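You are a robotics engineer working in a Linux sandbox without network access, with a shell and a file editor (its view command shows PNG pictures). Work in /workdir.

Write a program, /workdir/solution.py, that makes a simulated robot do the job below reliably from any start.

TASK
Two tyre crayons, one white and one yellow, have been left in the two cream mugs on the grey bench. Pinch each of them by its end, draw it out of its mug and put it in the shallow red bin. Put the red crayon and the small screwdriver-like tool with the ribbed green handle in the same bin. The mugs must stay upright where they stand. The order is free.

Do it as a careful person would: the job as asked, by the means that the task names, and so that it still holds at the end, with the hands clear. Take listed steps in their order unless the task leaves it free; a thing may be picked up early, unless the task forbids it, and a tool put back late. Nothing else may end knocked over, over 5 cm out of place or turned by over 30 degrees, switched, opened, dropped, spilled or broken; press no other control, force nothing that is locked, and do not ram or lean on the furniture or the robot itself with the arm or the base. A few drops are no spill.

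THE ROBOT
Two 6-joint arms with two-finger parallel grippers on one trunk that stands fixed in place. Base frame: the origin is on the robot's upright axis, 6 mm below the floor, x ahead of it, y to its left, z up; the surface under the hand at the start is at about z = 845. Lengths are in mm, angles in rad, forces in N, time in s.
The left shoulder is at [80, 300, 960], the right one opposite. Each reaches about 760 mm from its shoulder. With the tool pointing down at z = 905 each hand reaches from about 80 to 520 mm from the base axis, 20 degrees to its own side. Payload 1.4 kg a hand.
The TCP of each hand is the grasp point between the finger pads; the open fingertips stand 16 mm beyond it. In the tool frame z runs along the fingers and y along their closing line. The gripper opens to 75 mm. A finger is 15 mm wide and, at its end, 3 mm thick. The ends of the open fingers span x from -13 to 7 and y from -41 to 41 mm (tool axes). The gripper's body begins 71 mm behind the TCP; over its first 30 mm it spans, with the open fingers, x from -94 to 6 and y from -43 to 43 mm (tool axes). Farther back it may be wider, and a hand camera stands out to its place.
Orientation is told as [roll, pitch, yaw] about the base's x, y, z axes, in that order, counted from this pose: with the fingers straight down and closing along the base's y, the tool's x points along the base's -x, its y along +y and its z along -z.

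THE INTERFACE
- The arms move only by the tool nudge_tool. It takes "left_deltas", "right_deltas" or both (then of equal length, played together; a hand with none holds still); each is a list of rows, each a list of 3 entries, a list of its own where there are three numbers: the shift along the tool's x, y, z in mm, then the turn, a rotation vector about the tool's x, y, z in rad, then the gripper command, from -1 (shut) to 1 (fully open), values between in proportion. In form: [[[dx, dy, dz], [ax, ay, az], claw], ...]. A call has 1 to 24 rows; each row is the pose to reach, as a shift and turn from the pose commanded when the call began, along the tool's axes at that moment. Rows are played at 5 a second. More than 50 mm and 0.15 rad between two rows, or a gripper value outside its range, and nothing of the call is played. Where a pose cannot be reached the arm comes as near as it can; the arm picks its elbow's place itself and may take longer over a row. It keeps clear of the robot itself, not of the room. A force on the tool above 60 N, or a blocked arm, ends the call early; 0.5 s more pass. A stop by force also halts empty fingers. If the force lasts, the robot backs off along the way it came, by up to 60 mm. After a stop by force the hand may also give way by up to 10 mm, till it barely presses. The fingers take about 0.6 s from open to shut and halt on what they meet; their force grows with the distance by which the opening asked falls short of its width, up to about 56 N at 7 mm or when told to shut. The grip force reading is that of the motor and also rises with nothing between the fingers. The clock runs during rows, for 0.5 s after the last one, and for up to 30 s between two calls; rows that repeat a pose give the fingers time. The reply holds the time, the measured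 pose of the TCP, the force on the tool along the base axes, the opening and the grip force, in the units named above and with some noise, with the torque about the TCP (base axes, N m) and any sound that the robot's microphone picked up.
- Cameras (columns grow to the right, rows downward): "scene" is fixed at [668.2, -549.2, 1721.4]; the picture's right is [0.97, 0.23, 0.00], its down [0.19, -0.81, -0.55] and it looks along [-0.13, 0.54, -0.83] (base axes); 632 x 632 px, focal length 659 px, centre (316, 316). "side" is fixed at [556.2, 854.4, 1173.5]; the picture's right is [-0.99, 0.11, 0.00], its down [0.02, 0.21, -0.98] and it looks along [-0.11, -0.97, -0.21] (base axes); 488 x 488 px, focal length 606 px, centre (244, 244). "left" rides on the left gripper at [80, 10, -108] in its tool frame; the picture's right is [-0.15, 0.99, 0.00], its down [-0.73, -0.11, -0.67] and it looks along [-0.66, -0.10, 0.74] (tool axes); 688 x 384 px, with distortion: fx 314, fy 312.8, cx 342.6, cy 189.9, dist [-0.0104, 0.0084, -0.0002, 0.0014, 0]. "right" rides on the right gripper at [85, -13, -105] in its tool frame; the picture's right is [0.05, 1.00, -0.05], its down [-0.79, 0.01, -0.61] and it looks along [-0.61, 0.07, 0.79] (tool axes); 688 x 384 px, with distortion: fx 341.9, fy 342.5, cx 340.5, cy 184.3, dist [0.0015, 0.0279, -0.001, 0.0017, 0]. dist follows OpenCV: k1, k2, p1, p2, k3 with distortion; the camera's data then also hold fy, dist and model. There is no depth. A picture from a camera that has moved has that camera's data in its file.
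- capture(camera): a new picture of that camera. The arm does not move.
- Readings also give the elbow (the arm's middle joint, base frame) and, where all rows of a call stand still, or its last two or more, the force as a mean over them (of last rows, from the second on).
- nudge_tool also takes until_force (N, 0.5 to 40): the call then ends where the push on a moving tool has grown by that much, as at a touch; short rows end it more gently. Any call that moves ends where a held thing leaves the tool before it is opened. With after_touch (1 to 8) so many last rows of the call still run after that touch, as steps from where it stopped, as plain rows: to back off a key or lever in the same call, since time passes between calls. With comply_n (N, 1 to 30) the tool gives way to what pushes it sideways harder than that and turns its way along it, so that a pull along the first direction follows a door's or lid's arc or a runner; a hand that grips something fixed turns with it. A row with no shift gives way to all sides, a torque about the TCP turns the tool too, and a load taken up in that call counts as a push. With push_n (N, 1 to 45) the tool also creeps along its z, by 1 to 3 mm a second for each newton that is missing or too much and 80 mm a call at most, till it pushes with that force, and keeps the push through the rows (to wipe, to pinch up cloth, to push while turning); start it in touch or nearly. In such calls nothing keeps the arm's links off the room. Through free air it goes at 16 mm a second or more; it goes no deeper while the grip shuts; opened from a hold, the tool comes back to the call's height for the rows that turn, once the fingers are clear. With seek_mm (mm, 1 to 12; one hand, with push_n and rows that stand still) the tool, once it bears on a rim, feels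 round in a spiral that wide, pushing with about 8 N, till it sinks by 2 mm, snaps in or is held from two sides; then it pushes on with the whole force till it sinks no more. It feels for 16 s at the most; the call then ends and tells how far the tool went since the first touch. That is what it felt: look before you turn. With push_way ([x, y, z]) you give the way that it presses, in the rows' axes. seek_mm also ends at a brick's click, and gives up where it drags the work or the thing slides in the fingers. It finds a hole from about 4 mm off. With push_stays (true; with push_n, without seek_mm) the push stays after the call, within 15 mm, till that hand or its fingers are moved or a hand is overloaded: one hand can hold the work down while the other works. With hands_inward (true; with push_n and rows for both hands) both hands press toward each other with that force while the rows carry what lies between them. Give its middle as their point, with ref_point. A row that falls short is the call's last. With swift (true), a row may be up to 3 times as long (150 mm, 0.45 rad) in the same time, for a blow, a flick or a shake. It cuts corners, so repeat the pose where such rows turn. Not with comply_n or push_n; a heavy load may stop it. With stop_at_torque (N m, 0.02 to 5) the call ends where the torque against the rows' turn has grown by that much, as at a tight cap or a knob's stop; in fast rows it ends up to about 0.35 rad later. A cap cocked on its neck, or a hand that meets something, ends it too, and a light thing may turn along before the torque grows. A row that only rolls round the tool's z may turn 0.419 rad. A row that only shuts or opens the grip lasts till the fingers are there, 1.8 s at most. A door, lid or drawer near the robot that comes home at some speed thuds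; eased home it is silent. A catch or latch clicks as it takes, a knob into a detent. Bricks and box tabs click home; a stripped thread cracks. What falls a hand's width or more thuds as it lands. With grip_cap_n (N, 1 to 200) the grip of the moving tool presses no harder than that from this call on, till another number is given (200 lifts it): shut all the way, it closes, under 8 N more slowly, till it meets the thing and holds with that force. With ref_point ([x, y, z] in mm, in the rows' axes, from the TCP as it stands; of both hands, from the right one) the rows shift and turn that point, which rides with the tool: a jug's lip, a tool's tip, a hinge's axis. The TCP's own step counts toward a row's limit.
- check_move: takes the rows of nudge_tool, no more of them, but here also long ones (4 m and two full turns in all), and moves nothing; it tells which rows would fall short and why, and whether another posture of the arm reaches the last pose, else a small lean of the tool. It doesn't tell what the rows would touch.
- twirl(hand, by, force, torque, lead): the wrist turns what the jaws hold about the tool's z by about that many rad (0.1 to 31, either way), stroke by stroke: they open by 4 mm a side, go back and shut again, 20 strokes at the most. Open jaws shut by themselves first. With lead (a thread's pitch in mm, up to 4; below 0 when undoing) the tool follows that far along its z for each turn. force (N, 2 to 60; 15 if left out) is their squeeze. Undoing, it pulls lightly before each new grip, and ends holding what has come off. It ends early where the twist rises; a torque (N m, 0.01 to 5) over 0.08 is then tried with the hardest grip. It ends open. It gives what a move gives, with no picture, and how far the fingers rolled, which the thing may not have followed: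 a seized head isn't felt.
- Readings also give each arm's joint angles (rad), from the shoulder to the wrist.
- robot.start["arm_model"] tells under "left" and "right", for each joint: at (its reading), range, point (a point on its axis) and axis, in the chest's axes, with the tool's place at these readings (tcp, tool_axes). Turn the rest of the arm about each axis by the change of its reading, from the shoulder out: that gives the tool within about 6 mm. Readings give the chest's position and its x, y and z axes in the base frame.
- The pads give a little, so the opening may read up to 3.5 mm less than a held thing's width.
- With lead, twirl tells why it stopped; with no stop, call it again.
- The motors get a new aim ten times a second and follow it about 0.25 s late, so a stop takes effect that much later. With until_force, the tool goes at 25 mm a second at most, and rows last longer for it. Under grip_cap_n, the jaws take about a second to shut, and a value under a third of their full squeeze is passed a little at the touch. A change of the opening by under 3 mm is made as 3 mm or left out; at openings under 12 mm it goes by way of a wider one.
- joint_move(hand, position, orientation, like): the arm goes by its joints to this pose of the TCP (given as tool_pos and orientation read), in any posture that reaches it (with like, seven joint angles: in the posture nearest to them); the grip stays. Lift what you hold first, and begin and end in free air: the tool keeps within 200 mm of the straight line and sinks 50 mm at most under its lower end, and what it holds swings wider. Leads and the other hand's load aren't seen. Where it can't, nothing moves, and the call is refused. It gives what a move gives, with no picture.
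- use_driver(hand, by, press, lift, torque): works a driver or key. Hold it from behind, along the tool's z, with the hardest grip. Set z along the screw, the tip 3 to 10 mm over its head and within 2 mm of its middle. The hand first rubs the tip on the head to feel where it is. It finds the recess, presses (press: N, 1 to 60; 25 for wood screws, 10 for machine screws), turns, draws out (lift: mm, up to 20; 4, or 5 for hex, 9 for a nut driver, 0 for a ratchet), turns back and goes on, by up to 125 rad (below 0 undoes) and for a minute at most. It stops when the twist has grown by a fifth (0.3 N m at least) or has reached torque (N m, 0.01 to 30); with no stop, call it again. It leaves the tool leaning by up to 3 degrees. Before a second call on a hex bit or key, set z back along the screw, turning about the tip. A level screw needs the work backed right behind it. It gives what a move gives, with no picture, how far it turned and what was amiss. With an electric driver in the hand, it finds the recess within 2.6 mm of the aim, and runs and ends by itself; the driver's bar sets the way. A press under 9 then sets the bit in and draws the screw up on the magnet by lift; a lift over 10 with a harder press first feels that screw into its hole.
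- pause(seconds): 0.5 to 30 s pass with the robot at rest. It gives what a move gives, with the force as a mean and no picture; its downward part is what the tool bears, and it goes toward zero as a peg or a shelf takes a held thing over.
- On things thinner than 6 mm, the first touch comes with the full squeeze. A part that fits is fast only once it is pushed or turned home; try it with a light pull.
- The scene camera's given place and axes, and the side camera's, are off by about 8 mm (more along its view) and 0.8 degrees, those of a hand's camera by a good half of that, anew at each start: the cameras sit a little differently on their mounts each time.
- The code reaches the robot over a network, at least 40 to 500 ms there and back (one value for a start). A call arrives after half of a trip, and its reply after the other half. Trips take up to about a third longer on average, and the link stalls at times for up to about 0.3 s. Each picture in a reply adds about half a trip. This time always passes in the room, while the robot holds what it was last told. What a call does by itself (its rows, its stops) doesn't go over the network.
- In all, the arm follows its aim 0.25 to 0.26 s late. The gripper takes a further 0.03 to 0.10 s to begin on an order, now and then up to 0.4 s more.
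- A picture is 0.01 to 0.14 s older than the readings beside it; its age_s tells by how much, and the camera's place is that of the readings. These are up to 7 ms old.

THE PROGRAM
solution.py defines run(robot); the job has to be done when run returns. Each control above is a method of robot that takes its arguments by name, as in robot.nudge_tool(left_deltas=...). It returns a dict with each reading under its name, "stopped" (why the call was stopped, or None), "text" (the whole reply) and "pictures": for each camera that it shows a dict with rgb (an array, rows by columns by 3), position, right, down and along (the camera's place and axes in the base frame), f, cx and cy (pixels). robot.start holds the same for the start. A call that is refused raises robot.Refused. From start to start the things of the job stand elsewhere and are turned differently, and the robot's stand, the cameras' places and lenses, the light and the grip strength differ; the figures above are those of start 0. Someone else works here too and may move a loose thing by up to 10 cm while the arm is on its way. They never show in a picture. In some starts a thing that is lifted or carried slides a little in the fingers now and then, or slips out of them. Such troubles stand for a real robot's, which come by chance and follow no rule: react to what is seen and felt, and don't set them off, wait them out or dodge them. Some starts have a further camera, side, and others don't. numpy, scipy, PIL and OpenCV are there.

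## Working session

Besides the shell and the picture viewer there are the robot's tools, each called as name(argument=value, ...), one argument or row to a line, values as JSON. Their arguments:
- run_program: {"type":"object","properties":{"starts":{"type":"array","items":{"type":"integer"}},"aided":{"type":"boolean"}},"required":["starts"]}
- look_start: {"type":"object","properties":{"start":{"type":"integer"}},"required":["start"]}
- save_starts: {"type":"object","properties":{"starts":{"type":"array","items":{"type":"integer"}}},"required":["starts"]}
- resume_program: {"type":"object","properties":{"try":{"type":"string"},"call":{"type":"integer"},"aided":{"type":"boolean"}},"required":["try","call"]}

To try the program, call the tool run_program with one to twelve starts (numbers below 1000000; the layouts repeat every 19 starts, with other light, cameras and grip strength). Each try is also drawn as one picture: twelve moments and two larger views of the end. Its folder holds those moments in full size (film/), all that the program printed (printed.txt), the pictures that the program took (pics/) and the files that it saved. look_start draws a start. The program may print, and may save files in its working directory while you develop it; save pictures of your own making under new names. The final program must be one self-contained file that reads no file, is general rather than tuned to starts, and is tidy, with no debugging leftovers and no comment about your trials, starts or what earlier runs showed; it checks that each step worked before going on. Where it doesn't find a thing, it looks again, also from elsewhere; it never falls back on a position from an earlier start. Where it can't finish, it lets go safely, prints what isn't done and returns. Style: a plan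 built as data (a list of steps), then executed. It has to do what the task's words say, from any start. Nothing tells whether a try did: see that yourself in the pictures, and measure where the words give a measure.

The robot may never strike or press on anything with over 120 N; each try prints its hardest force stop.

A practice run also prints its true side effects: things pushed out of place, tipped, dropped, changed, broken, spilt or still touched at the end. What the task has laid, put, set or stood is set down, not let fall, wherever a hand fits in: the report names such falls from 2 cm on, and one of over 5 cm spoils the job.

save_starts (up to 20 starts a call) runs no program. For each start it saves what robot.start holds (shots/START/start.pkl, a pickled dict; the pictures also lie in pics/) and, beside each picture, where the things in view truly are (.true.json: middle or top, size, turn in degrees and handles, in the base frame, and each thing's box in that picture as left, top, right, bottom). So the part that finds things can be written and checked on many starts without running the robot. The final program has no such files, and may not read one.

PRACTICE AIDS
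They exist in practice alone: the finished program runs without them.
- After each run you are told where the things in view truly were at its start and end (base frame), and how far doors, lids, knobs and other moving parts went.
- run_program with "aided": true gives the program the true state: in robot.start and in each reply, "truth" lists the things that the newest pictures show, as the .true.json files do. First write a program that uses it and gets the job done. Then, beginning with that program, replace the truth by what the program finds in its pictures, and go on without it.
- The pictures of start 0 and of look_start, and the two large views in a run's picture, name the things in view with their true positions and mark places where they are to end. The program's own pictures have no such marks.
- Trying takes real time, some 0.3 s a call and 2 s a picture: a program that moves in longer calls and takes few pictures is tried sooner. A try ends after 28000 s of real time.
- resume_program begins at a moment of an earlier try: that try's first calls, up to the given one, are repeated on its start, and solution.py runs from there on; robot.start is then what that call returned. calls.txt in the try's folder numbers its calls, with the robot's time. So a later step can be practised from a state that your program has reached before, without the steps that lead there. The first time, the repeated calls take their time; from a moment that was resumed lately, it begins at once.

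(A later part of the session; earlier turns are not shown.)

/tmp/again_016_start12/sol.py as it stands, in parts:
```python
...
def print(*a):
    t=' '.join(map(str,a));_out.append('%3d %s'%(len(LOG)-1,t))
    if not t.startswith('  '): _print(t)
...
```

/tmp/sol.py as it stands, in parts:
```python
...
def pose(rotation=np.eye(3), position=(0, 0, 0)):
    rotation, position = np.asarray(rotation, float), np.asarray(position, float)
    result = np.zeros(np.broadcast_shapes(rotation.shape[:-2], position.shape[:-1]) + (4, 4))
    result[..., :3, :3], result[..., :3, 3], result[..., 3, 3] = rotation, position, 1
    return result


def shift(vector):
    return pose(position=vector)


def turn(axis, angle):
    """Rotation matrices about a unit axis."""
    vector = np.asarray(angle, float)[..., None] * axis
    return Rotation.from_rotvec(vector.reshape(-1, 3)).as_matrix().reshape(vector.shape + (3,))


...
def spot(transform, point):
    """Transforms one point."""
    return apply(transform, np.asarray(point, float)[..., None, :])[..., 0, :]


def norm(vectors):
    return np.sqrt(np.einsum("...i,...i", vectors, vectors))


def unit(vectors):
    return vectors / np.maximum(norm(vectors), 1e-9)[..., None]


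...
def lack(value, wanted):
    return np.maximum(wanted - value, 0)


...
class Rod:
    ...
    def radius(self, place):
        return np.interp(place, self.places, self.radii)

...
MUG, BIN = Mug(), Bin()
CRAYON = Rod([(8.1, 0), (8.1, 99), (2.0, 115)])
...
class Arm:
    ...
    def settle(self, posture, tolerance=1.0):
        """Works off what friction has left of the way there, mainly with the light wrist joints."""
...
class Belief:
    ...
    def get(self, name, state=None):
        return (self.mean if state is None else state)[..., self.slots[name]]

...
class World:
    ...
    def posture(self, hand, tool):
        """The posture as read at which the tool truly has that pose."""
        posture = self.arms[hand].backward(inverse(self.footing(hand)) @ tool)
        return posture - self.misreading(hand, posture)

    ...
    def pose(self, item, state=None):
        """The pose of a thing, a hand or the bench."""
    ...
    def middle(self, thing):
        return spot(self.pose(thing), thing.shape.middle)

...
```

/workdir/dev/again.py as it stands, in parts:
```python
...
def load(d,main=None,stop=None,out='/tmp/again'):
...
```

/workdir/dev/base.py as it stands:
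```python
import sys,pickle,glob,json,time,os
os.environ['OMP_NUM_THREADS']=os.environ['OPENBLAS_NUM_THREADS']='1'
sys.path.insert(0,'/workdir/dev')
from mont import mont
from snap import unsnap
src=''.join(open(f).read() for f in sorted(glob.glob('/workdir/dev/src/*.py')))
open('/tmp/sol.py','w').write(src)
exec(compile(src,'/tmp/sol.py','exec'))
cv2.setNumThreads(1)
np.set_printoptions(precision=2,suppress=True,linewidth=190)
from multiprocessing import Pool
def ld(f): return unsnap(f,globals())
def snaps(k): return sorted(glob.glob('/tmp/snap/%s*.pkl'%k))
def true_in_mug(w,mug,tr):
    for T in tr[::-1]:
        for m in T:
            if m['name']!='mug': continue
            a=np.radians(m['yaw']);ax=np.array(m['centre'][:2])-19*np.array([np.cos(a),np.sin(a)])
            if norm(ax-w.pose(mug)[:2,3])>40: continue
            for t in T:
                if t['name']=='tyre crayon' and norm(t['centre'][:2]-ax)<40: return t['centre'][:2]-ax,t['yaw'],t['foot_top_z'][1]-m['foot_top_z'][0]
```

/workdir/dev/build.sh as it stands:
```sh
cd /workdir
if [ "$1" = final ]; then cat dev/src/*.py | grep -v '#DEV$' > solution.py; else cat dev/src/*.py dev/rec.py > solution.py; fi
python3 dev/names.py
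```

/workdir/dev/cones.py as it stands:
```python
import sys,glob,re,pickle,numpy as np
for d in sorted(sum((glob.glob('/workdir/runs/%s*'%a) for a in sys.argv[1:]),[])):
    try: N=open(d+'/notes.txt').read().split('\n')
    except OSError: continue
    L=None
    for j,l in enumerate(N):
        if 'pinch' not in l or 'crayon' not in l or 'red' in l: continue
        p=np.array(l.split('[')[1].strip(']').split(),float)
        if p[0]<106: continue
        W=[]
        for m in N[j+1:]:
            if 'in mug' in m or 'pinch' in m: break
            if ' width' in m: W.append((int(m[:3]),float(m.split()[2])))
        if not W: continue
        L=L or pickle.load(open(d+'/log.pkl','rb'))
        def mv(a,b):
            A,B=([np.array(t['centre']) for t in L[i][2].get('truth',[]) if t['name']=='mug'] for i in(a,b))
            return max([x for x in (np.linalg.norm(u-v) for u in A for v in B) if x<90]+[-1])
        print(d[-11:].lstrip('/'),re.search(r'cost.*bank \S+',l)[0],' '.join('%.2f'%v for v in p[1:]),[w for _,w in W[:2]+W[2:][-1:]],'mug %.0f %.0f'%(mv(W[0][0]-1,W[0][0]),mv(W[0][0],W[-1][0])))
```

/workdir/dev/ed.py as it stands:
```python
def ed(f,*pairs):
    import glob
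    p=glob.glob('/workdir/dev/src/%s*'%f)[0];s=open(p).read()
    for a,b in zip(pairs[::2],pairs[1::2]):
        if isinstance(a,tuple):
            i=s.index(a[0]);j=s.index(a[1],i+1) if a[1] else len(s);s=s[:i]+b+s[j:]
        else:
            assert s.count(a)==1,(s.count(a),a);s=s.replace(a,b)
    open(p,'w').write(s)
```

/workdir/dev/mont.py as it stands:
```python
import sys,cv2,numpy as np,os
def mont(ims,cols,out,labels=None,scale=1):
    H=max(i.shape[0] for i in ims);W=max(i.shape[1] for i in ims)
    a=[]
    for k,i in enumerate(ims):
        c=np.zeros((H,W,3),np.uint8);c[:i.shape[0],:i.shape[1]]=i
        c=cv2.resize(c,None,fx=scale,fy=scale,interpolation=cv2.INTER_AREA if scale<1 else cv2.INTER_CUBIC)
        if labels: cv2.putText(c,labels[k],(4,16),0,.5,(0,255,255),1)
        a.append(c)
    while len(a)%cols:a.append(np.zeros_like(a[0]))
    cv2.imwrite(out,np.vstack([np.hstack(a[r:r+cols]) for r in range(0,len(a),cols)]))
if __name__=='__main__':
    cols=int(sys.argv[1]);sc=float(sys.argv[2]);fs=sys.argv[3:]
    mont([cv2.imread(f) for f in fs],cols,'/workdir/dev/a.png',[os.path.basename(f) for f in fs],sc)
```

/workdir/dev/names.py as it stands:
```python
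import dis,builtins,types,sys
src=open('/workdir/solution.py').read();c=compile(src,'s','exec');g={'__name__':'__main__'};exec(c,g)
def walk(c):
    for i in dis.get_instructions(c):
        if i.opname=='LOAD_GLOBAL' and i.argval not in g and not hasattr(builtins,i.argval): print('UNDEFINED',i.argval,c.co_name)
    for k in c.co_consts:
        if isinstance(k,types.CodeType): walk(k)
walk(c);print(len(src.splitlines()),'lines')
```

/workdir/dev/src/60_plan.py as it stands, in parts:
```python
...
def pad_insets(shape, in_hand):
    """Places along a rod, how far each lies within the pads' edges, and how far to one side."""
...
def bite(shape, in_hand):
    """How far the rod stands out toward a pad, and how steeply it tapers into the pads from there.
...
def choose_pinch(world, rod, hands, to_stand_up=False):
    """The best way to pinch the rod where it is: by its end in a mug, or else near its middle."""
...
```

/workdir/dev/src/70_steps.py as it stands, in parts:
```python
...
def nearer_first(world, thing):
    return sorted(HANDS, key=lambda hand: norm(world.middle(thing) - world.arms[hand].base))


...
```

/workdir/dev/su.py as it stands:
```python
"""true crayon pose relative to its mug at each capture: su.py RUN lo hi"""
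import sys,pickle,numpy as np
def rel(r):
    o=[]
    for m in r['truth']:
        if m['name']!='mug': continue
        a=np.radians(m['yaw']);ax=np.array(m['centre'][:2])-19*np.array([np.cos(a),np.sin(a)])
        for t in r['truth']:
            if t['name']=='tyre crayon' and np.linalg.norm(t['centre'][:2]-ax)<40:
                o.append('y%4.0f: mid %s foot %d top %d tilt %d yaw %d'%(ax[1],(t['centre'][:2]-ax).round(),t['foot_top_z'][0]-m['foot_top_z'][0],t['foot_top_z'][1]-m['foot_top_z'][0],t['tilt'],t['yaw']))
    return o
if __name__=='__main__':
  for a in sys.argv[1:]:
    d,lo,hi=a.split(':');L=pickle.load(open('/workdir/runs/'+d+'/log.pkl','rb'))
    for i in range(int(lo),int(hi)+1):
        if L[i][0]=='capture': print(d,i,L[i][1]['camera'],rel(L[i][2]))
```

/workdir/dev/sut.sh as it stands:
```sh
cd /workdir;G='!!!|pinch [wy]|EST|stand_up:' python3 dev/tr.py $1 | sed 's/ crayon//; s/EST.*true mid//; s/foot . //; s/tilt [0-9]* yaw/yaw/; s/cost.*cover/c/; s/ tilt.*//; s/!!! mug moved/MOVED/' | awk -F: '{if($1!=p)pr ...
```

```bash
cd /workdir; for i in 58 115 158 186 251; do python3 dev/tr.py 022_start12 $((i-4)) $i | grep -E "settle|watch|width" | tail -3| cut -c1-130; done; cat dev/pic.py | head -20; ls runs/022_start12/ov* | sed 's/.*ov_//;s/.jpg//' | awk '$1>50&&$1<260' | tr '\n' ' '
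```

```text
56 watch white crayon {red bin: 0.79, left mu: 1.0, right m: 0.92} [-0.5 -1.8 1.2]
57 settle 1 [0.1 0.1 1.2] [-0.9 0.2 -0.4] [-3 9 -2 -4 -0 2]
58 width 0.0 expected 12.0
113 watch white crayon {red bin: 0.8, right m: 0.78} [-0.7 -0.6 0.3]
114 settle 1 [0.3 1.5 0.3] [-0.2 -0.7 0.6] [-1 11 -8 -3 -0 -5]
115 width 10.3 expected 12.0
157 settle 4 [ 0.4 -1 3 ] [-0 -0.1 1.4] [ -1 -10 -2 0 2 0]
158 width 12.4 expected 12.0
183 watch white crayon {right m: 0.9} [1.2 2.2 0.4]
185 settle 2 [-0.2 -1.1 0.2] [-0.8 -0.5 -0 ] [-1 8 -0 -4 4 1]
186 width 0.0 expected 12.0
250 watch white crayon {right m: 0.92} [0 1.5 0.2]
250 settle 0 [ 0.7 -0 -0.2] [ 0.7 -0 -0.2] [ 4 14 0 -8 -1 4]
251 width 11.3 expected 12.0
"""pic.py COLS SCALE run:idx,idx ... : montage of logged captures (overlay if there is one)"""
import sys,pickle,os,cv2,numpy as np
sys.path.insert(0,'/workdir/dev')
from mont import mont
ims=[];crop=os.environ.get('CROP')
for a in sys.argv[3:]:
    d,ix=a.split(':');d='/workdir/runs/'+d;L=pickle.load(open(d+'/log.pkl','rb'))
    for e in ix.split(','):
        lo,hi=map(int,e.split('-')) if '-' in e else (int(e),int(e))
        for i in range(lo,min(hi+1,len(L))):
            k,kw,r=L[i]
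            if k!='capture': continue
            f=d+'/ov_%03d.jpg'%i;im=cv2.imread(f) if os.path.exists(f) else r['pictures'][kw['camera']]['rgb'][...,::-1].copy()
            if kw['camera']=='scene': im=cv2.copyMakeBorder(im[150:534],0,0,28,28,0)
            if crop: im=im[:290,170:520].copy()
            cv2.putText(im,d[-3:]+':'+str(i),(4,im.shape[0]-8),0,.7,(0,255,255),2);ims.append(im)
            if os.environ.get('TR'): print(i,[(t['name'][:4],t['centre'],t['foot_top_z']) for t in r['truth'] if t['name']=='tyre crayon' and t['centre'][2]>870])
mont(ims,int(sys.argv[1]),'/workdir/dev/a.png',scale=float(sys.argv[2]))
053 056 062 064 066 068 070 072 074 078 080 083 085 087 089 095 097 099 101 103 105 107 111 113 117 119 121 123 130 132 134 136 138 140 143 146 152 164 166 168 170 172 174 176 178 180 183 190 192 194 196 198 201 203 210 214 216 219 221 223 225 233 235 237 239 241 243 245 249 250 253 255 
```

```bash
cd /workdir; CROP=1 python3 dev/pic.py 4 0.95 022_start12:53,56,113,152,183,250,80,216
```

```text
(no output)
```

View /workdir/dev/a.png

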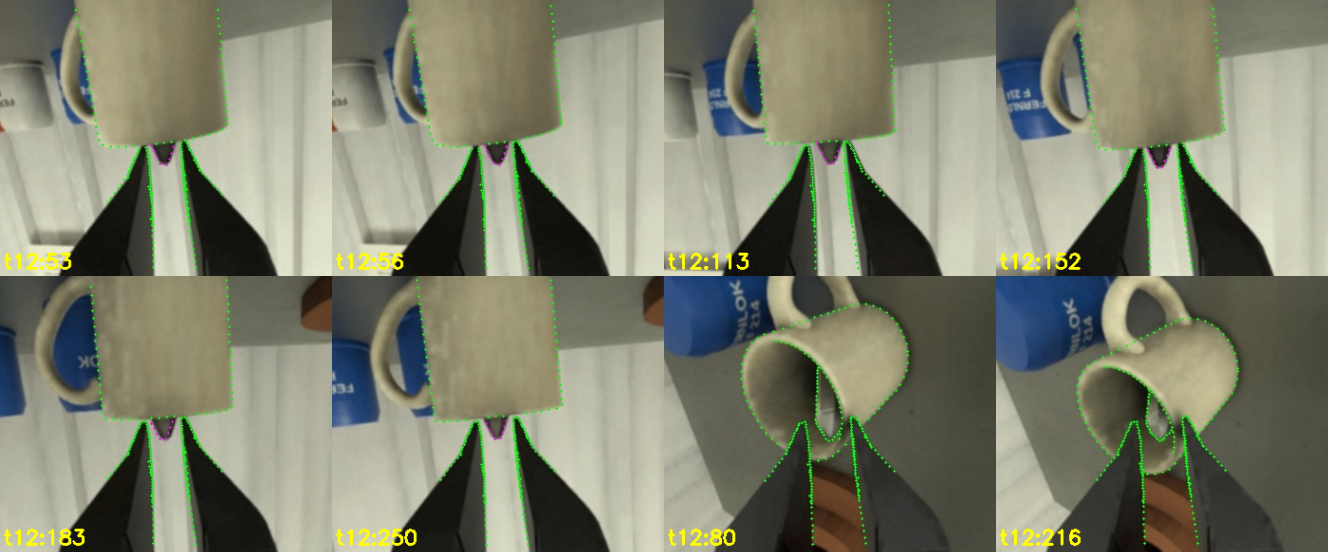

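```bash
cd /workdir/dev && python3 - <<'E'
from ed import ed
ed('25','''    MAX_WIDTH, MAX_ROWS''','''    STRETCH = np.array([0, 0.5, -1, 0.5, 0, 0])                        # straightens the elbow
    MAX_WIDTH, MAX_ROWS''',
'''    def follow(''','''    def lead(self):
        """How far each joint's aim is ahead of it, less the stretch that a nearly straight arm leaves out."""
        ahead, limit = self.aim - self.posture, 2 * self.FRICTION[2]
        return ahead + self.STRETCH * (ahead[2] - np.clip(ahead[2], -limit, limit))

    def follow(''',
'postures + overstretch * [0, -0.5, 1, -0.5, 0, 0]','postures - overstretch * self.STRETCH',
'np.clip(self.aim - self.posture, -2 * self.FRICTION','np.clip(self.lead(), -2 * self.FRICTION',
'np.abs(self.aim - self.posture).max() > 0.035','np.abs(self.lead()).max() > 0.035')
ed('60',('def bite','def pinched_place'),'''def bite(shape, in_hand):
    """How far the rod stands out toward a pad, and how steeply it tapers into the pads from there.

    A steep wedge is squeezed out of the fingers.  The taper allows for a hand that is a little off.
    """
    misses = np.multiply.outer([0, -2.5, 2.5], np.cross(in_hand[..., :3, 0], Y))
    places, insets, aside = pad_insets(shape, shift(misses) @ in_hand, shape.length * 0.6)
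    squares = [shape.radius(places + 2)**2 - lack(insets, short)**2 for short in (0, 3)]
    rim, within = (np.where(square > 0, np.sqrt(np.abs(square)) + [aside, -aside], -9).max(-1) for square in squares)
    tapers = np.maximum((rim - within).max(0) / 3, lack(within.mean(0), 3))
    return rim[:, 0].max(0), np.sqrt(np.mean(tapers**2, 0))


''','def pad_insets(shape, in_hand):','def pad_insets(shape, in_hand, first=0.5):','places = np.arange(0.5, shape.length)','places = np.arange(first, shape.length)',
('def stood_up','def choose_pinch'),'''def stood_up(world, rod, lean):
    """The crayon's pose when it stands in the middle of its mug with that lean."""
    where = world.pose(rod)
    rotation = turn(unit(np.cross(where[:3, 0], Z)), np.arccos(min(where[2, 0], 1)) - lean)
    foot = spot(world.pose(rod.carrier), np.multiply.outer(MUG.floor + CRAYON.rest * lean, Z))
    return pose(rotation @ where[:3, :3], foot)


''','(0, 0.45)]','(0, 0.33)]','25 * lean','45 * lean')
ed('70','''        if mug is None or choose_pinch(world, rod, nearer_first(world, mug)[:1]).cover > 10:
            return
''','''        if mug is None:
            return
        pinch = choose_pinch(world, rod, nearer_first(world, mug)[:1])
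        central = norm((spot(world.pose(rod), CRAYON.length * X) - world.middle(mug))[:2]) < 12
        if central or pinch.cover > 10 and pinch.cost < 30:
            return
''','shift(-7 * Z) @ last), 3)\n    arm.settle(world.posture(hand, shift(-7 * Z) @ last), 2)','shift(-5.5 * Z) @ last), 3)\n    arm.settle(world.posture(hand, shift(-5.5 * Z) @ last), 2)')
E
time python3 hard.py | sed 's/lean//;s/  */ /g'
```

```text
 0 [ 695. -104.] 35 head -96 | r cost 76 cover 0.0 gap 1.7 tilt 70 116.00 0.96 1.55 12.75 0.05 0.00 4.50 0.49 bank 25 op 18
 1 [533. 253.] 35 head 68 | l cost 17 cover 6.0 gap 2.5 tilt 24 91.47 -0.01 1.03 14.48 0.02 0.00 8.24 0.10 bank -1 op 24
 3 [664. 162.] 35 head -160 | l cost 69 cover 0.0 gap 2.1 tilt 65 115.98 3.14 0.53 7.02 0.00 0.24 5.39 0.56 bank -0 op 18
 3 [ 480. -173.] 35 head 118 | r cost 23 cover 8.2 gap 2.5 tilt 9 88.00 -0.15 0.72 14.98 0.02 0.19 8.31 0.03 bank 6 op 24
 8 [ 684. -203.] 33 head 110 | r cost 41 cover 0.0 gap 2.9 tilt 69 115.73 -0.97 1.51 11.23 0.00 0.00 4.11 0.41 bank -26 op 18
 9 [342. -82.] 35 head -54 | l cost 21 cover 10.4 gap 3.0 tilt 34 89.42 -0.09 1.20 13.02 -0.00 0.00 8.10 0.04 bank -3 op 24
12 [664. 199.] 35 head 164 | l cost 63 cover 0.0 gap 2.1 tilt 65 116.00 -3.14 0.52 6.87 -0.00 0.16 5.42 0.56 bank 0 op 18
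12 [ 670. -241.] 35 head -80 | r cost 55 cover 0.0 gap 2.4 tilt 68 116.00 0.60 1.69 9.05 0.06 0.00 4.59 0.49 bank 16 op 18
13 [463. 225.] 35 head 116 | l cost 39 cover 0.0 gap 3.0 tilt 35 112.59 -0.10 0.00 12.36 0.00 0.00 3.82 0.41 bank -3 op 24
17 [574. -87.] 35 head 58 | r cost 12 cover 11.4 gap 3.1 tilt 36 89.25 -0.09 1.23 12.65 -0.01 0.03 8.14 0.03 bank -3 op 24
19 [ 695. -104.] 35 head -94 | r cost 78 cover 0.0 gap 1.5 tilt 70 116.00 0.92 1.57 11.96 0.07 0.00 4.63 0.49 bank 24 op 18
22 [664. 162.] 35 head -162 | l cost 71 cover 0.0 gap 2.2 tilt 69 115.96 3.20 0.60 8.72 0.00 0.19 4.77 0.58 bank -2 op 18
28 [463. 323.] 35 head -40 | l cost 12 cover 11.4 gap 2.6 tilt 33 90.85 -0.00 1.19 12.51 -0.00 0.00 8.10 0.02 bank -0 op 24
30 [507. 211.] 35 head 66 | l cost 23 cover 7.5 gap 2.4 tilt 30 89.92 0.04 1.13 13.99 0.01 0.11 8.17 0.07 bank 1 op 24
35 [522. 243.] 35 head 98 | l cost 43 cover 0.0 gap 2.5 tilt 42 113.01 3.20 0.13 11.09 -0.02 0.00 4.37 0.45 bank 1 op 18
39 [507. -5.] 33 head -78 | l cost 25 cover 13.1 gap 2.6 tilt 38 88.01 -0.08 1.24 12.10 -0.01 0.06 8.23 0.04 bank -2 op 24
40 [483. 69.] 35 head -128 | l cost 48 cover 0.0 gap 2.6 tilt 41 112.01 2.82 0.12 12.72 0.05 0.00 4.21 0.48 bank -8 op 24
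41 [664. 162.] 35 head -176 | l cost 64 cover 0.0 gap 2.5 tilt 69 115.98 3.14 0.60 8.23 0.00 0.12 5.06 0.63 bank -0 op 18
41 [ 480. -173.] 35 head 116 | r cost 31 cover 7.9 gap 2.4 tilt 12 88.00 -0.07 0.79 14.85 0.06 0.27 8.64 0.08 bank 5 op 24
48 [474. 413.] 35 head 176 | l cost 47 cover 0.0 gap 2.5 tilt 29 111.97 -0.58 0.13 12.69 0.00 0.13 3.97 0.42 bank 18 op 24
52 [ 687. -218.] 35 head -110 | r cost 75 cover 0.0 gap 2.3 tilt 45 116.00 1.05 0.98 9.65 0.06 0.22 4.31 0.57 bank -27 op 18
56 [455. 173.] 35 head 10 | l cost 12 cover 10.2 gap 3.0 tilt 33 89.46 -0.08 1.19 13.10 -0.00 0.00 8.10 0.04 bank -3 op 24
real	2m4.724s
user	4m1.146s
sys	0m1.709s
```

```bash
cd /workdir && sh dev/build.sh
```

```text
1711 lines
```

run_program(
  starts=[12,19,52,13,9,1],
  aided=true,
)

```text
start 12: the program ran to its end; ended at 1142 s after 588 calls; force stops 0; side effects: none; picture: runs/023_start12/film.png
truly, at the start (base frame, mm): tyre crayon middle [486.0, 258.0, 855.0], turned 136.0 degrees; parts bin middle [635.0, -70.0, 870.0], turned 149.0 degrees; tyre crayon middle [660.0, 201.0, 906.0], turned 165.0 degrees; valve core driver middle [406.0, -235.0, 858.0], turned -104.0 degrees; tyre crayon middle [671.0, -247.0, 906.0], turned -81.0 degrees; mug middle [667.0, 180.0, 894.0], turned -80.0 degrees; mug middle [653.0, -250.0, 894.0], turned -153.0 degrees; funnel middle [537.0, -562.0, 909.0], turned 99.0 degrees; brake disc middle [684.0, 470.0, 870.0], turned -57.0 degrees; oil filter middle [789.0, -318.0, 893.0], turned -111.0 degrees; oil filter middle [776.0, 157.0, 893.0], turned -117.0 degrees
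truly, at the end (base frame, mm): tyre crayon middle [633.0, -63.0, 857.0], turned 162.0 degrees; parts bin middle [638.0, -64.0, 870.0], turned 149.0 degrees; tyre crayon middle [626.0, -84.0, 857.0], turned -15.0 degrees; valve core driver middle [649.0, -45.0, 861.0], turned -30.0 degrees; tyre crayon middle [661.0, -31.0, 857.0], turned 149.0 degrees; mug middle [671.0, 178.0, 894.0], turned -79.0 degrees; mug middle [661.0, -241.0, 894.0], turned -148.0 degrees; funnel middle [537.0, -562.0, 909.0], turned 99.0 degrees
stand_up: the left arm was stopped: stopped in row 11 (left hand): the held thing left the tool; the commanded pose is now the measured one
stand_up: the left arm was stopped: stopped in row 8 (left hand): the held thing left the tool; the commanded pose is now the measured one
stand_up: the left arm was stopped: stopped in row 9 (left hand): the held thing left the tool; the commanded pose is now the measured one
stand_up: the right mug has moved
stand_up: the right mug has moved
stand_up: the left mug is not to be seen where it was
stand_up: the left mug has moved
stand_up: the left mug has moved
stand_up: the left mug is not to be seen where it was

start 19: the program ran to its end; ended at 441 s after 252 calls; force stops 0; side effects: none; picture: runs/023_start19/film.png
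truly, at the start (base frame, mm): tyre crayon middle [516.0, 230.0, 854.0], turned -119.0 degrees; parts bin middle [660.0, 54.0, 870.0], turned -5.0 degrees; tyre crayon middle [593.0, 193.0, 910.0], turned 112.0 degrees; valve core driver middle [716.0, -286.0, 856.0], turned -143.0 degrees; tyre crayon middle [692.0, -108.0, 904.0], turned -95.0 degrees; mug middle [612.0, 189.0, 893.0], turned 10.0 degrees; mug middle [677.0, -110.0, 893.0], turned -160.0 degrees; funnel middle [407.0, -516.0, 908.0], turned 63.0 degrees; brake disc middle [542.0, 530.0, 868.0], turned -106.0 degrees; motor oil bottle middle [657.0, -576.0, 957.0], turned 102.0 degrees; oil filter middle [786.0, 210.0, 892.0], turned -91.0 degrees; lid middle [657.0, -576.0, 1061.0], turned 102.0 degrees
truly, at the end (base frame, mm): tyre crayon middle [664.0, 68.0, 869.0], turned -152.0 degrees; parts bin middle [664.0, 64.0, 870.0], turned -8.0 degrees; tyre crayon middle [691.0, 51.0, 856.0], turned -143.0 degrees; valve core driver middle [674.0, 23.0, 871.0], turned -176.0 degrees; tyre crayon middle [625.0, 68.0, 860.0], turned -66.0 degrees; mug middle [612.0, 189.0, 893.0], turned 10.0 degrees; mug middle [677.0, -110.0, 893.0], turned -160.0 degrees; funnel middle [407.0, -516.0, 908.0], turned 63.0 degrees; brake disc middle [542.0, 530.0, 868.0], turned -106.0 degrees
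lay: the red bin is not to be seen where it was
lay: the red bin has moved

start 52: the program ran to its end; ended at 417 s after 268 calls; force stops 0; side effects: none; picture: runs/023_start52/film.png
truly, at the start (base frame, mm): tyre crayon middle [596.0, 336.0, 857.0], turned 102.0 degrees; parts bin middle [591.0, -17.0, 873.0], turned 128.0 degrees; tyre crayon middle [569.0, 181.0, 912.0], turned 16.0 degrees; valve core driver middle [438.0, -251.0, 860.0], turned 169.0 degrees; tyre crayon middle [682.0, -222.0, 908.0], turned -110.0 degrees; mug middle [559.0, 190.0, 896.0], turned 82.0 degrees; mug middle [668.0, -220.0, 896.0], turned -174.0 degrees; funnel middle [544.0, -534.0, 911.0], turned 58.0 degrees; motor oil bottle middle [704.0, -507.0, 960.0], turned 143.0 degrees; brake disc middle [638.0, 596.0, 872.0], turned -49.0 degrees; lid middle [704.0, -507.0, 1064.0], turned 143.0 degrees; oil filter middle [831.0, -216.0, 895.0], turned -100.0 degrees
truly, at the end (base frame, mm): tyre crayon middle [596.0, -30.0, 859.0], turned 90.0 degrees; parts bin middle [589.0, -18.0, 873.0], turned 130.0 degrees; tyre crayon middle [613.0, -30.0, 859.0], turned 90.0 degrees; valve core driver middle [574.0, -13.0, 862.0], turned -82.0 degrees; tyre crayon middle [556.0, -24.0, 859.0], turned -68.0 degrees; mug middle [559.0, 190.0, 896.0], turned 82.0 degrees; mug middle [668.0, -219.0, 896.0], turned -174.0 degrees; funnel middle [544.0, -534.0, 911.0], turned 58.0 degrees

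start 13: the program ran to its end; ended at 502 s after 272 calls; force stops 0; side effects: none; picture: runs/023_start13/film.png
truly, at the start (base frame, mm): tyre crayon middle [596.0, 317.0, 855.0], turned 79.0 degrees; parts bin middle [599.0, -30.0, 870.0], turned 104.0 degrees; tyre crayon middle [462.0, 229.0, 905.0], turned 117.0 degrees; valve core driver middle [459.0, -260.0, 857.0], turned -63.0 degrees; tyre crayon middle [476.0, -46.0, 910.0], turned -97.0 degrees; mug middle [452.0, 209.0, 894.0], turned -124.0 degrees; mug middle [454.0, -31.0, 894.0], turned 178.0 degrees; funnel middle [439.0, -454.0, 909.0], turned 72.0 degrees; motor oil bottle middle [677.0, -453.0, 958.0], turned 127.0 degrees; lid middle [677.0, -453.0, 1062.0], turned 127.0 degrees; brake disc middle [587.0, 548.0, 869.0], turned -106.0 degrees; shop rag middle [508.0, -672.0, 848.0], its own corners [[629.0, -727.0, 847.0], [628.0, -724.0, 849.0], [390.0, -722.0, 849.0], [388.0, -725.0, 847.0]], 51% lying open; oil filter middle [769.0, -187.0, 893.0], turned -69.0 degrees
truly, at the end (base frame, mm): tyre crayon middle [607.0, -48.0, 870.0], turned -112.0 degrees; parts bin middle [601.0, -31.0, 870.0], turned 103.0 degrees; tyre crayon middle [618.0, -47.0, 857.0], turned 68.0 degrees; valve core driver middle [601.0, -20.0, 859.0], turned -106.0 degrees; tyre crayon middle [574.0, -25.0, 857.0], turned -85.0 degrees; mug middle [452.0, 209.0, 894.0], turned -124.0 degrees; mug middle [454.0, -31.0, 894.0], turned 178.0 degrees; funnel middle [439.0, -454.0, 909.0], turned 72.0 degrees; lid middle [677.0, -453.0, 1062.0], turned 127.0 degrees; motor oil bottle middle [677.0, -453.0, 958.0], turned 127.0 degrees; brake disc middle [587.0, 548.0, 869.0],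 turned -106.0 degrees
grasp: the green tool has moved

start 9: the program ran to its end; ended at 377 s after 222 calls; force stops 0; side effects: none; picture: runs/023_start9/film.png
truly, at the start (base frame, mm): tyre crayon middle [365.0, 442.0, 844.0], turned 72.0 degrees; parts bin middle [450.0, 96.0, 860.0], turned 44.0 degrees; tyre crayon middle [451.0, 327.0, 900.0], turned 139.0 degrees; valve core driver middle [460.0, -185.0, 846.0], turned -74.0 degrees; tyre crayon middle [342.0, -88.0, 894.0], turned -55.0 degrees; mug middle [468.0, 341.0, 883.0], turned 74.0 degrees; mug middle [333.0, -98.0, 883.0], turned -120.0 degrees; funnel middle [427.0, -474.0, 898.0], turned 88.0 degrees; oil filter middle [618.0, 300.0, 882.0], turned -39.0 degrees; oil filter middle [677.0, -151.0, 882.0], turned -46.0 degrees; motor oil bottle middle [616.0, -542.0, 947.0], turned 57.0 degrees; oil filter middle [618.0, -48.0, 882.0], turned -112.0 degrees; lid middle [616.0, -542.0, 1051.0], turned 57.0 degrees; shop rag middle [422.0, -668.0, 837.0], its own corners [[537.0, -735.0, 836.0], [537.0, -732.0, 838.0], [299.0, -707.0, 838.0], [298.0, -709.0, 836.0]], 51% lying open; oil filter middle [664.0, 207.0, 882.0], turned -79.0 degrees; brake disc middle [632.0, 532.0, 858.0], turned -118.0 degrees
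truly, at the end (base frame, mm): tyre crayon middle [454.0, 82.0, 845.0], turned -131.0 degrees; parts bin middle [451.0, 96.0, 860.0], turned 44.0 degrees; tyre crayon middle [466.0, 69.0, 845.0], turned 48.0 degrees; valve core driver middle [450.0, 108.0, 848.0], turned 50.0 degrees; tyre crayon middle [425.0, 115.0, 845.0], turned 37.0 degrees; mug middle [468.0, 341.0, 883.0], turned 74.0 degrees; mug middle [332.0, -98.0, 883.0], turned -120.0 degrees; funnel middle [427.0, -474.0, 898.0], turned 88.0 degrees; oil filter middle [618.0, 300.0, 882.0], turned -39.0 degrees; lid middle [616.0, -542.0, 1051.0], turned 57.0 degrees; motor oil bottle middle [616.0, -542.0, 947.0], turned 57.0 degrees; oil filter middle [664.0, 207.0, 882.0], turned -79.0 degrees
grasp: the green tool is not to be seen where it was

start 1: the program ran to its end; ended at 635 s after 321 calls; force stops 0; side effects: none; picture: runs/023_start1/film.png
truly, at the start (base frame, mm): tyre crayon middle [474.0, 386.0, 844.0], turned -35.0 degrees; parts bin middle [489.0, 111.0, 860.0], turned -166.0 degrees; tyre crayon middle [533.0, 258.0, 895.0], turned 68.0 degrees; valve core driver middle [523.0, -215.0, 847.0], turned 70.0 degrees; tyre crayon middle [519.0, -15.0, 900.0], turned -52.0 degrees; mug middle [515.0, 259.0, 883.0], turned 163.0 degrees; mug middle [492.0, -17.0, 883.0], turned -140.0 degrees; funnel middle [525.0, -443.0, 898.0], turned 44.0 degrees; oil filter middle [626.0, -137.0, 882.0], turned -92.0 degrees; motor oil bottle middle [638.0, -460.0, 947.0], turned 96.0 degrees; brake disc middle [574.0, 624.0, 859.0], turned -98.0 degrees; lid middle [638.0, -460.0, 1051.0], turned 96.0 degrees; shop rag middle [506.0, -650.0, 837.0], its own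 corners [[625.0, -708.0, 837.0], [625.0, -706.0, 838.0], [386.0, -699.0, 838.0], [385.0, -701.0, 837.0]], 51% lying open; oil filter middle [644.0, -1.0, 882.0], turned -52.0 degrees; oil can middle [775.0, -390.0, 929.0], turned -46.0 degrees; oil filter middle [643.0, 350.0, 882.0], turned -107.0 degrees
truly, at the end (base frame, mm): tyre crayon middle [480.0, 131.0, 846.0], turned 9.0 degrees; parts bin middle [489.0, 115.0, 860.0], turned -166.0 degrees; tyre crayon middle [472.0, 147.0, 846.0], turned 9.0 degrees; valve core driver middle [491.0, 85.0, 849.0], turned -3.0 degrees; tyre crayon middle [506.0, 103.0, 846.0], turned 169.0 degrees; mug middle [515.0, 259.0, 883.0], turned 163.0 degrees; mug middle [492.0, -17.0, 883.0], turned -140.0 degrees; funnel middle [525.0, -443.0, 898.0], turned 44.0 degrees; lid middle [638.0, -460.0, 1051.0], turned 96.0 degrees; oil filter middle [643.0, 350.0, 882.0], turned -107.0 degrees; motor oil bottle middle [638.0, -460.0, 947.0], turned 96.0 degrees; oil filter middle [626.0, -137.0, 882.0], turned -92.0 degrees
locate: the white crayon was not found
lift: the left arm was stopped: stopped in row 9 (left hand): the held thing left the tool; the commanded pose is now the measured one
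grasp: the red crayon has moved
```

```bash
cd /workdir; python3 dev/cones.py 023 | cut -c5-150; G="pinch [wy]|width|!!!|stand_up|locate|lift|in mug|redisc" python3 dev/tr.py 023_start1 | cut -c1-120 | head -24;  G="laying|!!!|lay|HELD|held" python3 dev/tr.py 023_start19 | cut -c1-120
```

```text
start12 cost 46 cover 0 tilt 62 bank 1 -3.11 0.49 7.00 0.00 0.14 5.32 0.50 [12.4] mug 0 0
start12 cost 44 cover 0 tilt 58 bank 2 3.10 0.47 6.74 -0.00 0.21 5.38 0.49 [12.4] mug 0 0
start12 cost 47 cover 0 tilt 60 bank 0 3.15 0.47 6.66 0.00 0.20 5.40 0.48 [10.5, 10.5] mug 1 1
start12 cost 47 cover 0 tilt 62 bank 2 3.09 0.49 7.24 0.00 0.17 5.38 0.49 [11.8] mug 0 0
start12 cost 37 cover 0 tilt 65 bank 0 3.17 0.55 2.61 0.03 0.13 8.60 0.42 [14.1, 14.1] mug 0 1
start12 cost 42 cover 0 tilt 30 bank -15 0.52 1.00 8.74 0.00 0.00 4.06 0.43 [8.8] mug 6 0
start12 cost 40 cover 0 tilt 31 bank -16 0.56 0.99 8.05 0.00 0.00 4.28 0.42 [7.8] mug 2 0
start12 cost 63 cover 0 tilt 69 bank 12 0.55 1.70 7.86 0.09 0.00 4.89 0.53 [6.1] mug 0 0
start13 cost 32 cover 0 tilt 33 bank -3 -0.15 0.01 13.37 -0.00 0.00 4.11 0.40 [8.8, 8.8] mug 0 0
start13 cost 10 cover 2 tilt 44 bank -2 -3.16 0.41 2.04 -0.00 0.00 8.14 0.13 [15.7, 15.7] mug 0 0
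start19 cost 51 cover 0 tilt 70 bank 30 1.22 1.42 11.53 0.01 0.00 4.11 0.44 [7.5, 7.7] mug 0 0
start52 cost 67 cover 0 tilt 45 bank -26 1.09 0.99 9.68 0.06 0.13 4.37 0.57 [9.3, 9.0] mug 1 0
57 in mug white crayon merit 5 lean 0 foot r 29 4
83 locate: the white crayon was not found
91 in mug white crayon merit 5 lean 0 foot r 29 4
113 in mug white crayon merit 46 lean 35 foot r 29 4
113 pinch white crayon left cost 27 cover 11 tilt 44 bank 2 [88 0.13 1.37 12.35 0 0 8.1 0.02]
135 width 16.2 expected 16.2
144 width 16.5
156 in mug yellow crayon merit 63 lean 21 foot r 7 4
156 pinch yellow crayon right cost 9 cover 3 tilt 35 bank 7 [102.6 0.3 0.94 10.8 -0.03 0 8.37 0.13]
175 width 15.4 expected 16.2
184 width 15.4
195 in mug yellow crayon merit 50 lean 0 foot r 2 4
195 pinch yellow crayon right cost 3 cover 16 tilt 59 bank 0 [90.42 -3.11 1.03 5.81 0 0 8.1 0 ]
211 width 14.3 expected 16.2
240 width 21.1 expected 21.4
254 width 21.3
259 !!! parts bin moved [0 4 0]
278 width 14.0 expected 16.2
280 lift: the left arm was stopped: stopped in row 9 (left hand): the held thing left the tool; the commanded pose is no
304 width 16.2 expected 16.2
61 laying cost 33 swing 28 fall 12 [17.28 -2.06 3.94 0.62 -0.73 0.24 0 ]
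64 HELD true-est [ 5 7 -1]
64 held 0.8461538461538461 [ 0.49 -0.01 0.41 -0 0.01 -0 ] 16.0
147 laying cost 54 swing 39 fall 15 [-25 3.58 -0.74 0.76 -0.97 0.3 0 ]
149 HELD true-est [ 4 5 -2]
149 held 0.9591836734693877 [-0.05 -0.45 -0.3 -0 -0.01 0.01] 15.0
164 !!! parts bin moved [ 7 13 0]
182 laying cost 34 swing 0 fall 15 [ -9.5 -24.33 2.99 -0.43 -0.03 0.19 14.18]
184 lay: the red bin is not to be seen where it was
186 laying cost 40 swing 0 fall 16 [-10.89 -27.37 3.4 -0.09 0.08 0.16 13.48]
188 HELD true-est [ 6 5 -1]
188 held 0 [0 0 0 0 0 0] 20.8
194 lay: the red bin has moved
196 laying cost 40 swing 0 fall 14 [ 1.42 -17.62 2.99 -0.88 -0.3 0.3 4.95]
198 HELD true-est [ 4 5 -2]
198 held 0 [0 0 0 0 0 0] 20.8
216 !!! parts bin moved [-1 -3 0]
229 laying cost 48 swing 13 fall 17 [-5.37 -1.72 3.95 0.55 -0.53 0.3 2.35]
231 HELD true-est [ 4 4 -1]
231 held 0.4888888888888889 [ 2.32 -0.06 0 0 -0.01 -0 ] 14.1
```

```bash
cd /workdir; G="pinch [wy]|width|!!!|stand_up|EST" python3 dev/tr.py 023_start12 | sed 's/EST.*true//; s/crayon//; s/the left arm was stopped: stopped//' | cut -c1-105 | head -80
```

```text
42  mid [-4 2] foot 5 top 113 tilt 61 yaw 165
42 pinch white  left cost 46 cover 0 tilt 62 bank 1 [115.87 -3.11 0.49 7 0 0.14 5.32 0.5 ]
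66 width 12.4 expected 11.2
70 stand_up:  in row 11 (left hand): the held thing left the tool; the commanded pose is now the measured
80  mid [-6 2] foot 7 top 112 tilt 90 yaw -161
80 pinch white  left cost 44 cover 0 tilt 58 bank 2 [115.88 3.1 0.47 6.74 -0 0.21 5.38 0.49]
99 width 12.4 expected 12.0
101 stand_up:  in row 8 (left hand): the held thing left the tool; the commanded pose is now the measured
111  mid [-5 -2] foot 7 top 111 tilt 88 yaw -165
111 pinch white  left cost 47 cover 0 tilt 60 bank 0 [115.91 3.15 0.47 6.66 0 0.2 5.4 0.48]
126 width 10.5 expected 12.0
136 width 10.5
147  mid [-5 1] foot 7 top 111 tilt 90 yaw -170
147 pinch white  left cost 47 cover 0 tilt 62 bank 2 [115.45 3.09 0.49 7.24 0 0.17 5.38 0.49]
163 width 11.8 expected 12.0
165 stand_up:  in row 9 (left hand): the held thing left the tool; the commanded pose is now the measured
175  mid [-5 1] foot 6 top 114 tilt 105 yaw -170
175 pinch white  left cost 37 cover 0 tilt 65 bank 0 [112.22 3.17 0.55 2.61 0.03 0.13 8.6 0.42]
195 width 14.1 expected 16.2
204 width 14.1
215  mid [13 11] foot 7 top 121 tilt 90 yaw 43
215 pinch white  left cost 8 cover 1 tilt 51 bank -1 [104.21 -0.27 1.18 10.29 -0.06 0 8.6 0.17]
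235 width 15.5 expected 16.2
239 stand_up: the right mug has moved
249  mid [14 11] foot 7 top 122 tilt 90 yaw 46
249 pinch white  left cost 9 cover 1 tilt 52 bank -0 [104.17 -0.2 1.18 10.47 -0.06 0 8.59 0.17]
276 width 14.3 expected 16.2
278 !!! mug moved [ 4 -2 0]
284 stand_up: the right mug has moved
294  mid [7 0] foot 7 top 122 tilt 90 yaw 147
294 pinch white  left cost 3 cover 16 tilt 63 bank 0 [89.82 1.34 1.09 5.15 0 0 8.1 0 ]
309 width 16.0 expected 16.2
322 width 14.3
334  mid [ 1 -6] foot 5 top 113 tilt 60 yaw -81
334 pinch yellow  right cost 63 cover 4 tilt 52 bank 13 [91.76 0.47 1.42 15 0.02 0.13 8.27 0.2 ]
341 !!! mug moved [-1 -3 0]
346 !!! mug moved [-4 -5 0]
346 stand_up: the left mug is not to be seen where it was
349 !!! mug moved [-6 -1 0]
355  mid [ 2 -6] foot 5 top 113 tilt 61 yaw -81
355 pinch yellow  right cost 42 cover 0 tilt 30 bank -15 [116 0.52 1 8.74 0 0 4.06 0.43]
380 width 8.8 expected 9.7
382 !!! mug moved [10 5 0]
382 stand_up: the left mug has moved
393  mid [-4 -5] foot 5 top 113 tilt 62 yaw -82
393 pinch yellow  right cost 40 cover 0 tilt 31 bank -16 [115.94 0.56 0.99 8.05 0 0 4.28 0.42]
412 !!! mug moved [3 1 0]
415 width 7.8 expected 9.7
417 !!! mug moved [-1 8 0]
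418 stand_up: the left mug has moved
429  mid [-0 -5] foot 5 top 113 tilt 61 yaw -79
429 pinch yellow  right cost 63 cover 0 tilt 69 bank 12 [116 0.55 1.7 7.86 0.09 0 4.89 0.53]
451 width 6.1 expected 9.7
460 !!! mug moved [5 2 0]
460 stand_up: the left mug is not to be seen where it was
470  mid [4 1] foot 5 top 113 tilt 61 yaw -6
470 pinch yellow  right cost 23 cover 12 tilt 47 bank 2 [88 0.01 1.43 11.65 0 0 8.1 0.01]
490 !!! mug moved [4 2 0]
494 width 16.0 expected 16.2
527 width 19.7 expected 21.4
540 width 20.2
555 width 15.3 expected 16.2
574 width 14.7
580 !!! parts bin moved [3 6 0]
```

```bash
cd /workdir; cat > dev/rows.py <<'E'
"""rows.py RUN lo hi: commanded change vs measured change per call (base axes)"""
import sys,pickle,numpy as np
from scipy.spatial.transform import Rotation as R
np.set_printoptions(precision=1,suppress=True)
L=pickle.load(open('/workdir/runs/'+sys.argv[1]+'/log.pkl','rb'));prev=L[0][2]
for i,(k,kw,r) in enumerate(L):
    if k=='capture' or not i: continue
    if int(sys.argv[2])<=i<=int(sys.argv[3]) and k=='nudge_tool':
        h='left' if 'left_deltas' in kw else 'right';rows=kw[h+'_deltas'];M=R.from_euler('xyz',prev[h+'_orientation']).as_matrix()@np.diag([-1,1,-1])
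        p=np.array(r[h+'_tool_pos']);dq=1000*(np.array(r[h+'_joint angles'])-prev[h+'_joint angles'])[[0,1,3,4,5,6]]
        t=['%s%s'%(t['name'][0],[int(c) for c in t['centre']]) for t in r.get('truth',[]) if np.linalg.norm(t['centre']-p)<110]
        print(i,len(rows),'cmd',M@rows[-1][0],'got',p-prev[h+'_tool_pos'],'dq',dq.round().astype(int),'el %.2f'%r[h+'_joint angles'][3],'w',r[h+'_gripper_width'],*t)
    prev=r
E
for r in "256 284" "372 382" "410 418"; do python3 dev/rows.py 023_start12 $r | sed 's/  */ /g;s/\[ /[/g;s/, /,/g'; done
```

```text
256 1 cmd [-2.4 0.2 0.1] got [-2.4 1. -15.9] dq [0 -1 52 -21 0 -4] el 0.64 w 24.6 t[678,211,911] m[667,181,894]
257 1 cmd [-0.1 -0.7 15.5] got [0.2 0.7 15.8] dq [0 -18 -16 5 7 -2] el 0.63 w 24.6 t[678,211,911]
258 6 cmd [2.7 0.2 -28.9] got [3.4 -0.1 -10.8] dq [-2 56 -75 42 -7 6] el 0.55 w 24.6 t[678,211,911] m[667,181,894]
260 1 cmd [0.3 -0.5 -2.3] got [0.4 -1.2 -3.8] dq [-1 0 11 -5 -13 0] el 0.56 w 24.6 t[678,211,911] m[667,181,894]
261 1 cmd [0.1 0.6 1.4] got [0. 0. -0.2] dq [0 2 -2 0 0 0] el 0.56 w 24.6 t[678,211,911] m[667,181,894]
262 1 cmd [0.1 0.6 1.6] got [1.1 0.3 1.1] dq [0 9 -21 9 6 1] el 0.54 w 24.6 t[678,211,911] m[667,181,894]
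263 5 cmd [1.5 0.9 3.8] got [0.1 1.1 -0.6] dq [-2 0 5 -4 0 -1] el 0.55 w 24.6 t[678,211,911] m[667,181,894]
265 1 cmd [0.5 0. -5.2] got [1.4 1.6 -10.3] dq [-4 -13 63 -50 -6 -9] el 0.61 w 24.6 t[681,210,911] m[670,179,894]
266 1 cmd [-0.4 -1.5 4.7] got [-0.8 -0.5 6.7] dq [0 0 -26 21 0 0] el 0.58 w 24.6 t[681,209,911] m[670,179,894]
267 1 cmd [0.1 -1.1 -1.7] got [0. -0.7 -0.4] dq [2 0 2 -2 0 0] el 0.58 w 24.6 t[681,209,911] m[670,179,894]
268 1 cmd [0.1 -0.4 -1.3] got [0.6 -1.7 -6. ] dq [2 -1 24 -21 -3 -4] el 0.61 w 24.6 t[680,209,911] m[670,179,894]
269 1 cmd [-0.3 1.2 4.5] got [-0.8 2.1 1.2] dq [-4 0 -3 9 0 4] el 0.61 w 24.6 t[680,209,911] m[669,179,894]
271 1 cmd [1.6 -3.2 3.8] got [2.1 -2.1 10.1] dq [4 -4 -23 1 -2 -2] el 0.58 w 24.6 t[680,209,911] m[669,179,894]
272 1 cmd [-0.7 -1.1 -6.1] got [0.4 -0.8 -1.4] dq [-2 0 2 -1 -7 2] el 0.58 w 24.6 t[680,209,911] m[669,179,894]
273 1 cmd [-1. -0.3 -4.7] got [-0.7 -0.9 -9.8] dq [2 -2 38 -25 -1 -2] el 0.62 w 24.6 t[681,208,911] m[670,177,894]
274 1 cmd [-0.1 0.5 4.8] got [-0.9 0.2 6.5] dq [-2 2 -30 26 -4 0] el 0.59 w 24.6 t[680,207,911] m[670,177,894]
275 1 cmd [0.6 0.3 -1.5] got [0.1 0.4 0.1] dq [0 0 0 0 0 0] el 0.59 w 24.6 t[680,207,911] m[670,177,894]
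276 2 cmd [-0. -0. -0.] got [-0.2 -0.5 -0.5] dq [2 0 2 0 0 0] el 0.59 w 14.3 t[680,208,911] m[670,177,894]
277 8 cmd [-8.5 -7.1 12.1] got [-8.9 -6.4 0.2] dq [26 -96 204 -138 52 -26] el 0.80 w 14.3 t[678,205,912] m[671,178,894]
279 9 cmd [-8.2 -5.2 3.4] got [-8.9 -4.7 4.2] dq [31 -91 198 -171 75 -35] el 1.00 w 14.3 t[676,203,916] m[671,178,894]
281 9 cmd [-7.6 -5.6 -2.2] got [-6.8 -5.4 -3.5] dq [27 -49 144 -148 51 -42] el 1.14 w 14.3 t[673,200,913] m[671,178,894]
283 9 cmd [-7.9 -5.1 0.6] got [-6.4 -4.7 0.6] dq [24 -36 114 -145 58 -47] el 1.25 w 14.3 t[671,197,914] m[671,178,894]
373 1 cmd [2.6 1.5 0.4] got [2.8 0.8 -0.2] dq [0 0 5 -19 0 -3] el 0.66 w 18.7 t[662,-256,906] m[644,-259,894]
375 1 cmd [1.1 0.8 0.7] got [3.4 0.3 0.5] dq [0 2 0 -19 4 -4] el 0.66 w 18.7 t[663,-255,906] m[646,-259,894]
376 1 cmd [-2.1 0.5 0.2] got [-3.2 -0.3 0.7] dq [0 1 -10 27 -2 0] el 0.65 w 18.7 t[663,-255,906] m[646,-259,894]
377 1 cmd [0.9 0.8 -0.4] got [-0.4 0.2 -0.5] dq [2 0 0 2 0 0] el 0.65 w 18.7 t[663,-255,906] m[646,-259,894]
378 1 cmd [1.2 0.6 0.1] got [0.5 0.6 1.6] dq [0 0 -6 2 -2 0] el 0.64 w 18.7 t[663,-255,906] m[646,-259,894]
379 1 cmd [0.7 0.1 -1.5] got [1.5 0.9 -1.5] dq [0 2 2 -11 -3 2] el 0.64 w 18.7 t[663,-254,906] m[646,-258,894]
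380 2 cmd [0. -0. 0.] got [2.4 0. -1.4] dq [0 -2 16 -24 2 -2] el 0.66 w 8.8 t[666,-251,906] m[651,-255,894]
381 14 cmd [-3.9 9.6 8.7] got [-6.7 11.8 7.5] dq [52 -8 35 -10 141 -14] el 0.69 w 8.6 t[662,-248,910] m[652,-254,894]
411 1 cmd [3.1 1.9 1.8] got [3.1 1.5 1.6] dq [2 11 -22 0 0 0] el 0.63 w 18.7 t[668,-249,906] m[655,-253,894]
413 1 cmd [2.4 1.4 1.1] got [1.8 1.7 0.3] dq [2 0 3 -12 -2 0] el 0.64 w 18.7 t[670,-248,906] m[656,-252,894]
414 1 cmd [0.7 -0.3 0.7] got [0.3 -0.4 -0.1] dq [0 0 0 0 0 -1] el 0.64 w 18.7 t[670,-248,906] m[657,-252,894]
415 2 cmd [0. -0. 0.] got [0.6 0.1 1.9] dq [-2 2 -8 0 -3 3] el 0.63 w 7.8 t[669,-246,906] m[657,-250,894]
416 13 cmd [-5.2 11.3 10.5] got [-5.7 11.6 9. ] dq [54 0 14 2 148 -14] el 0.64 w 7.3 t[663,-241,912] m[654,-245,894]
```

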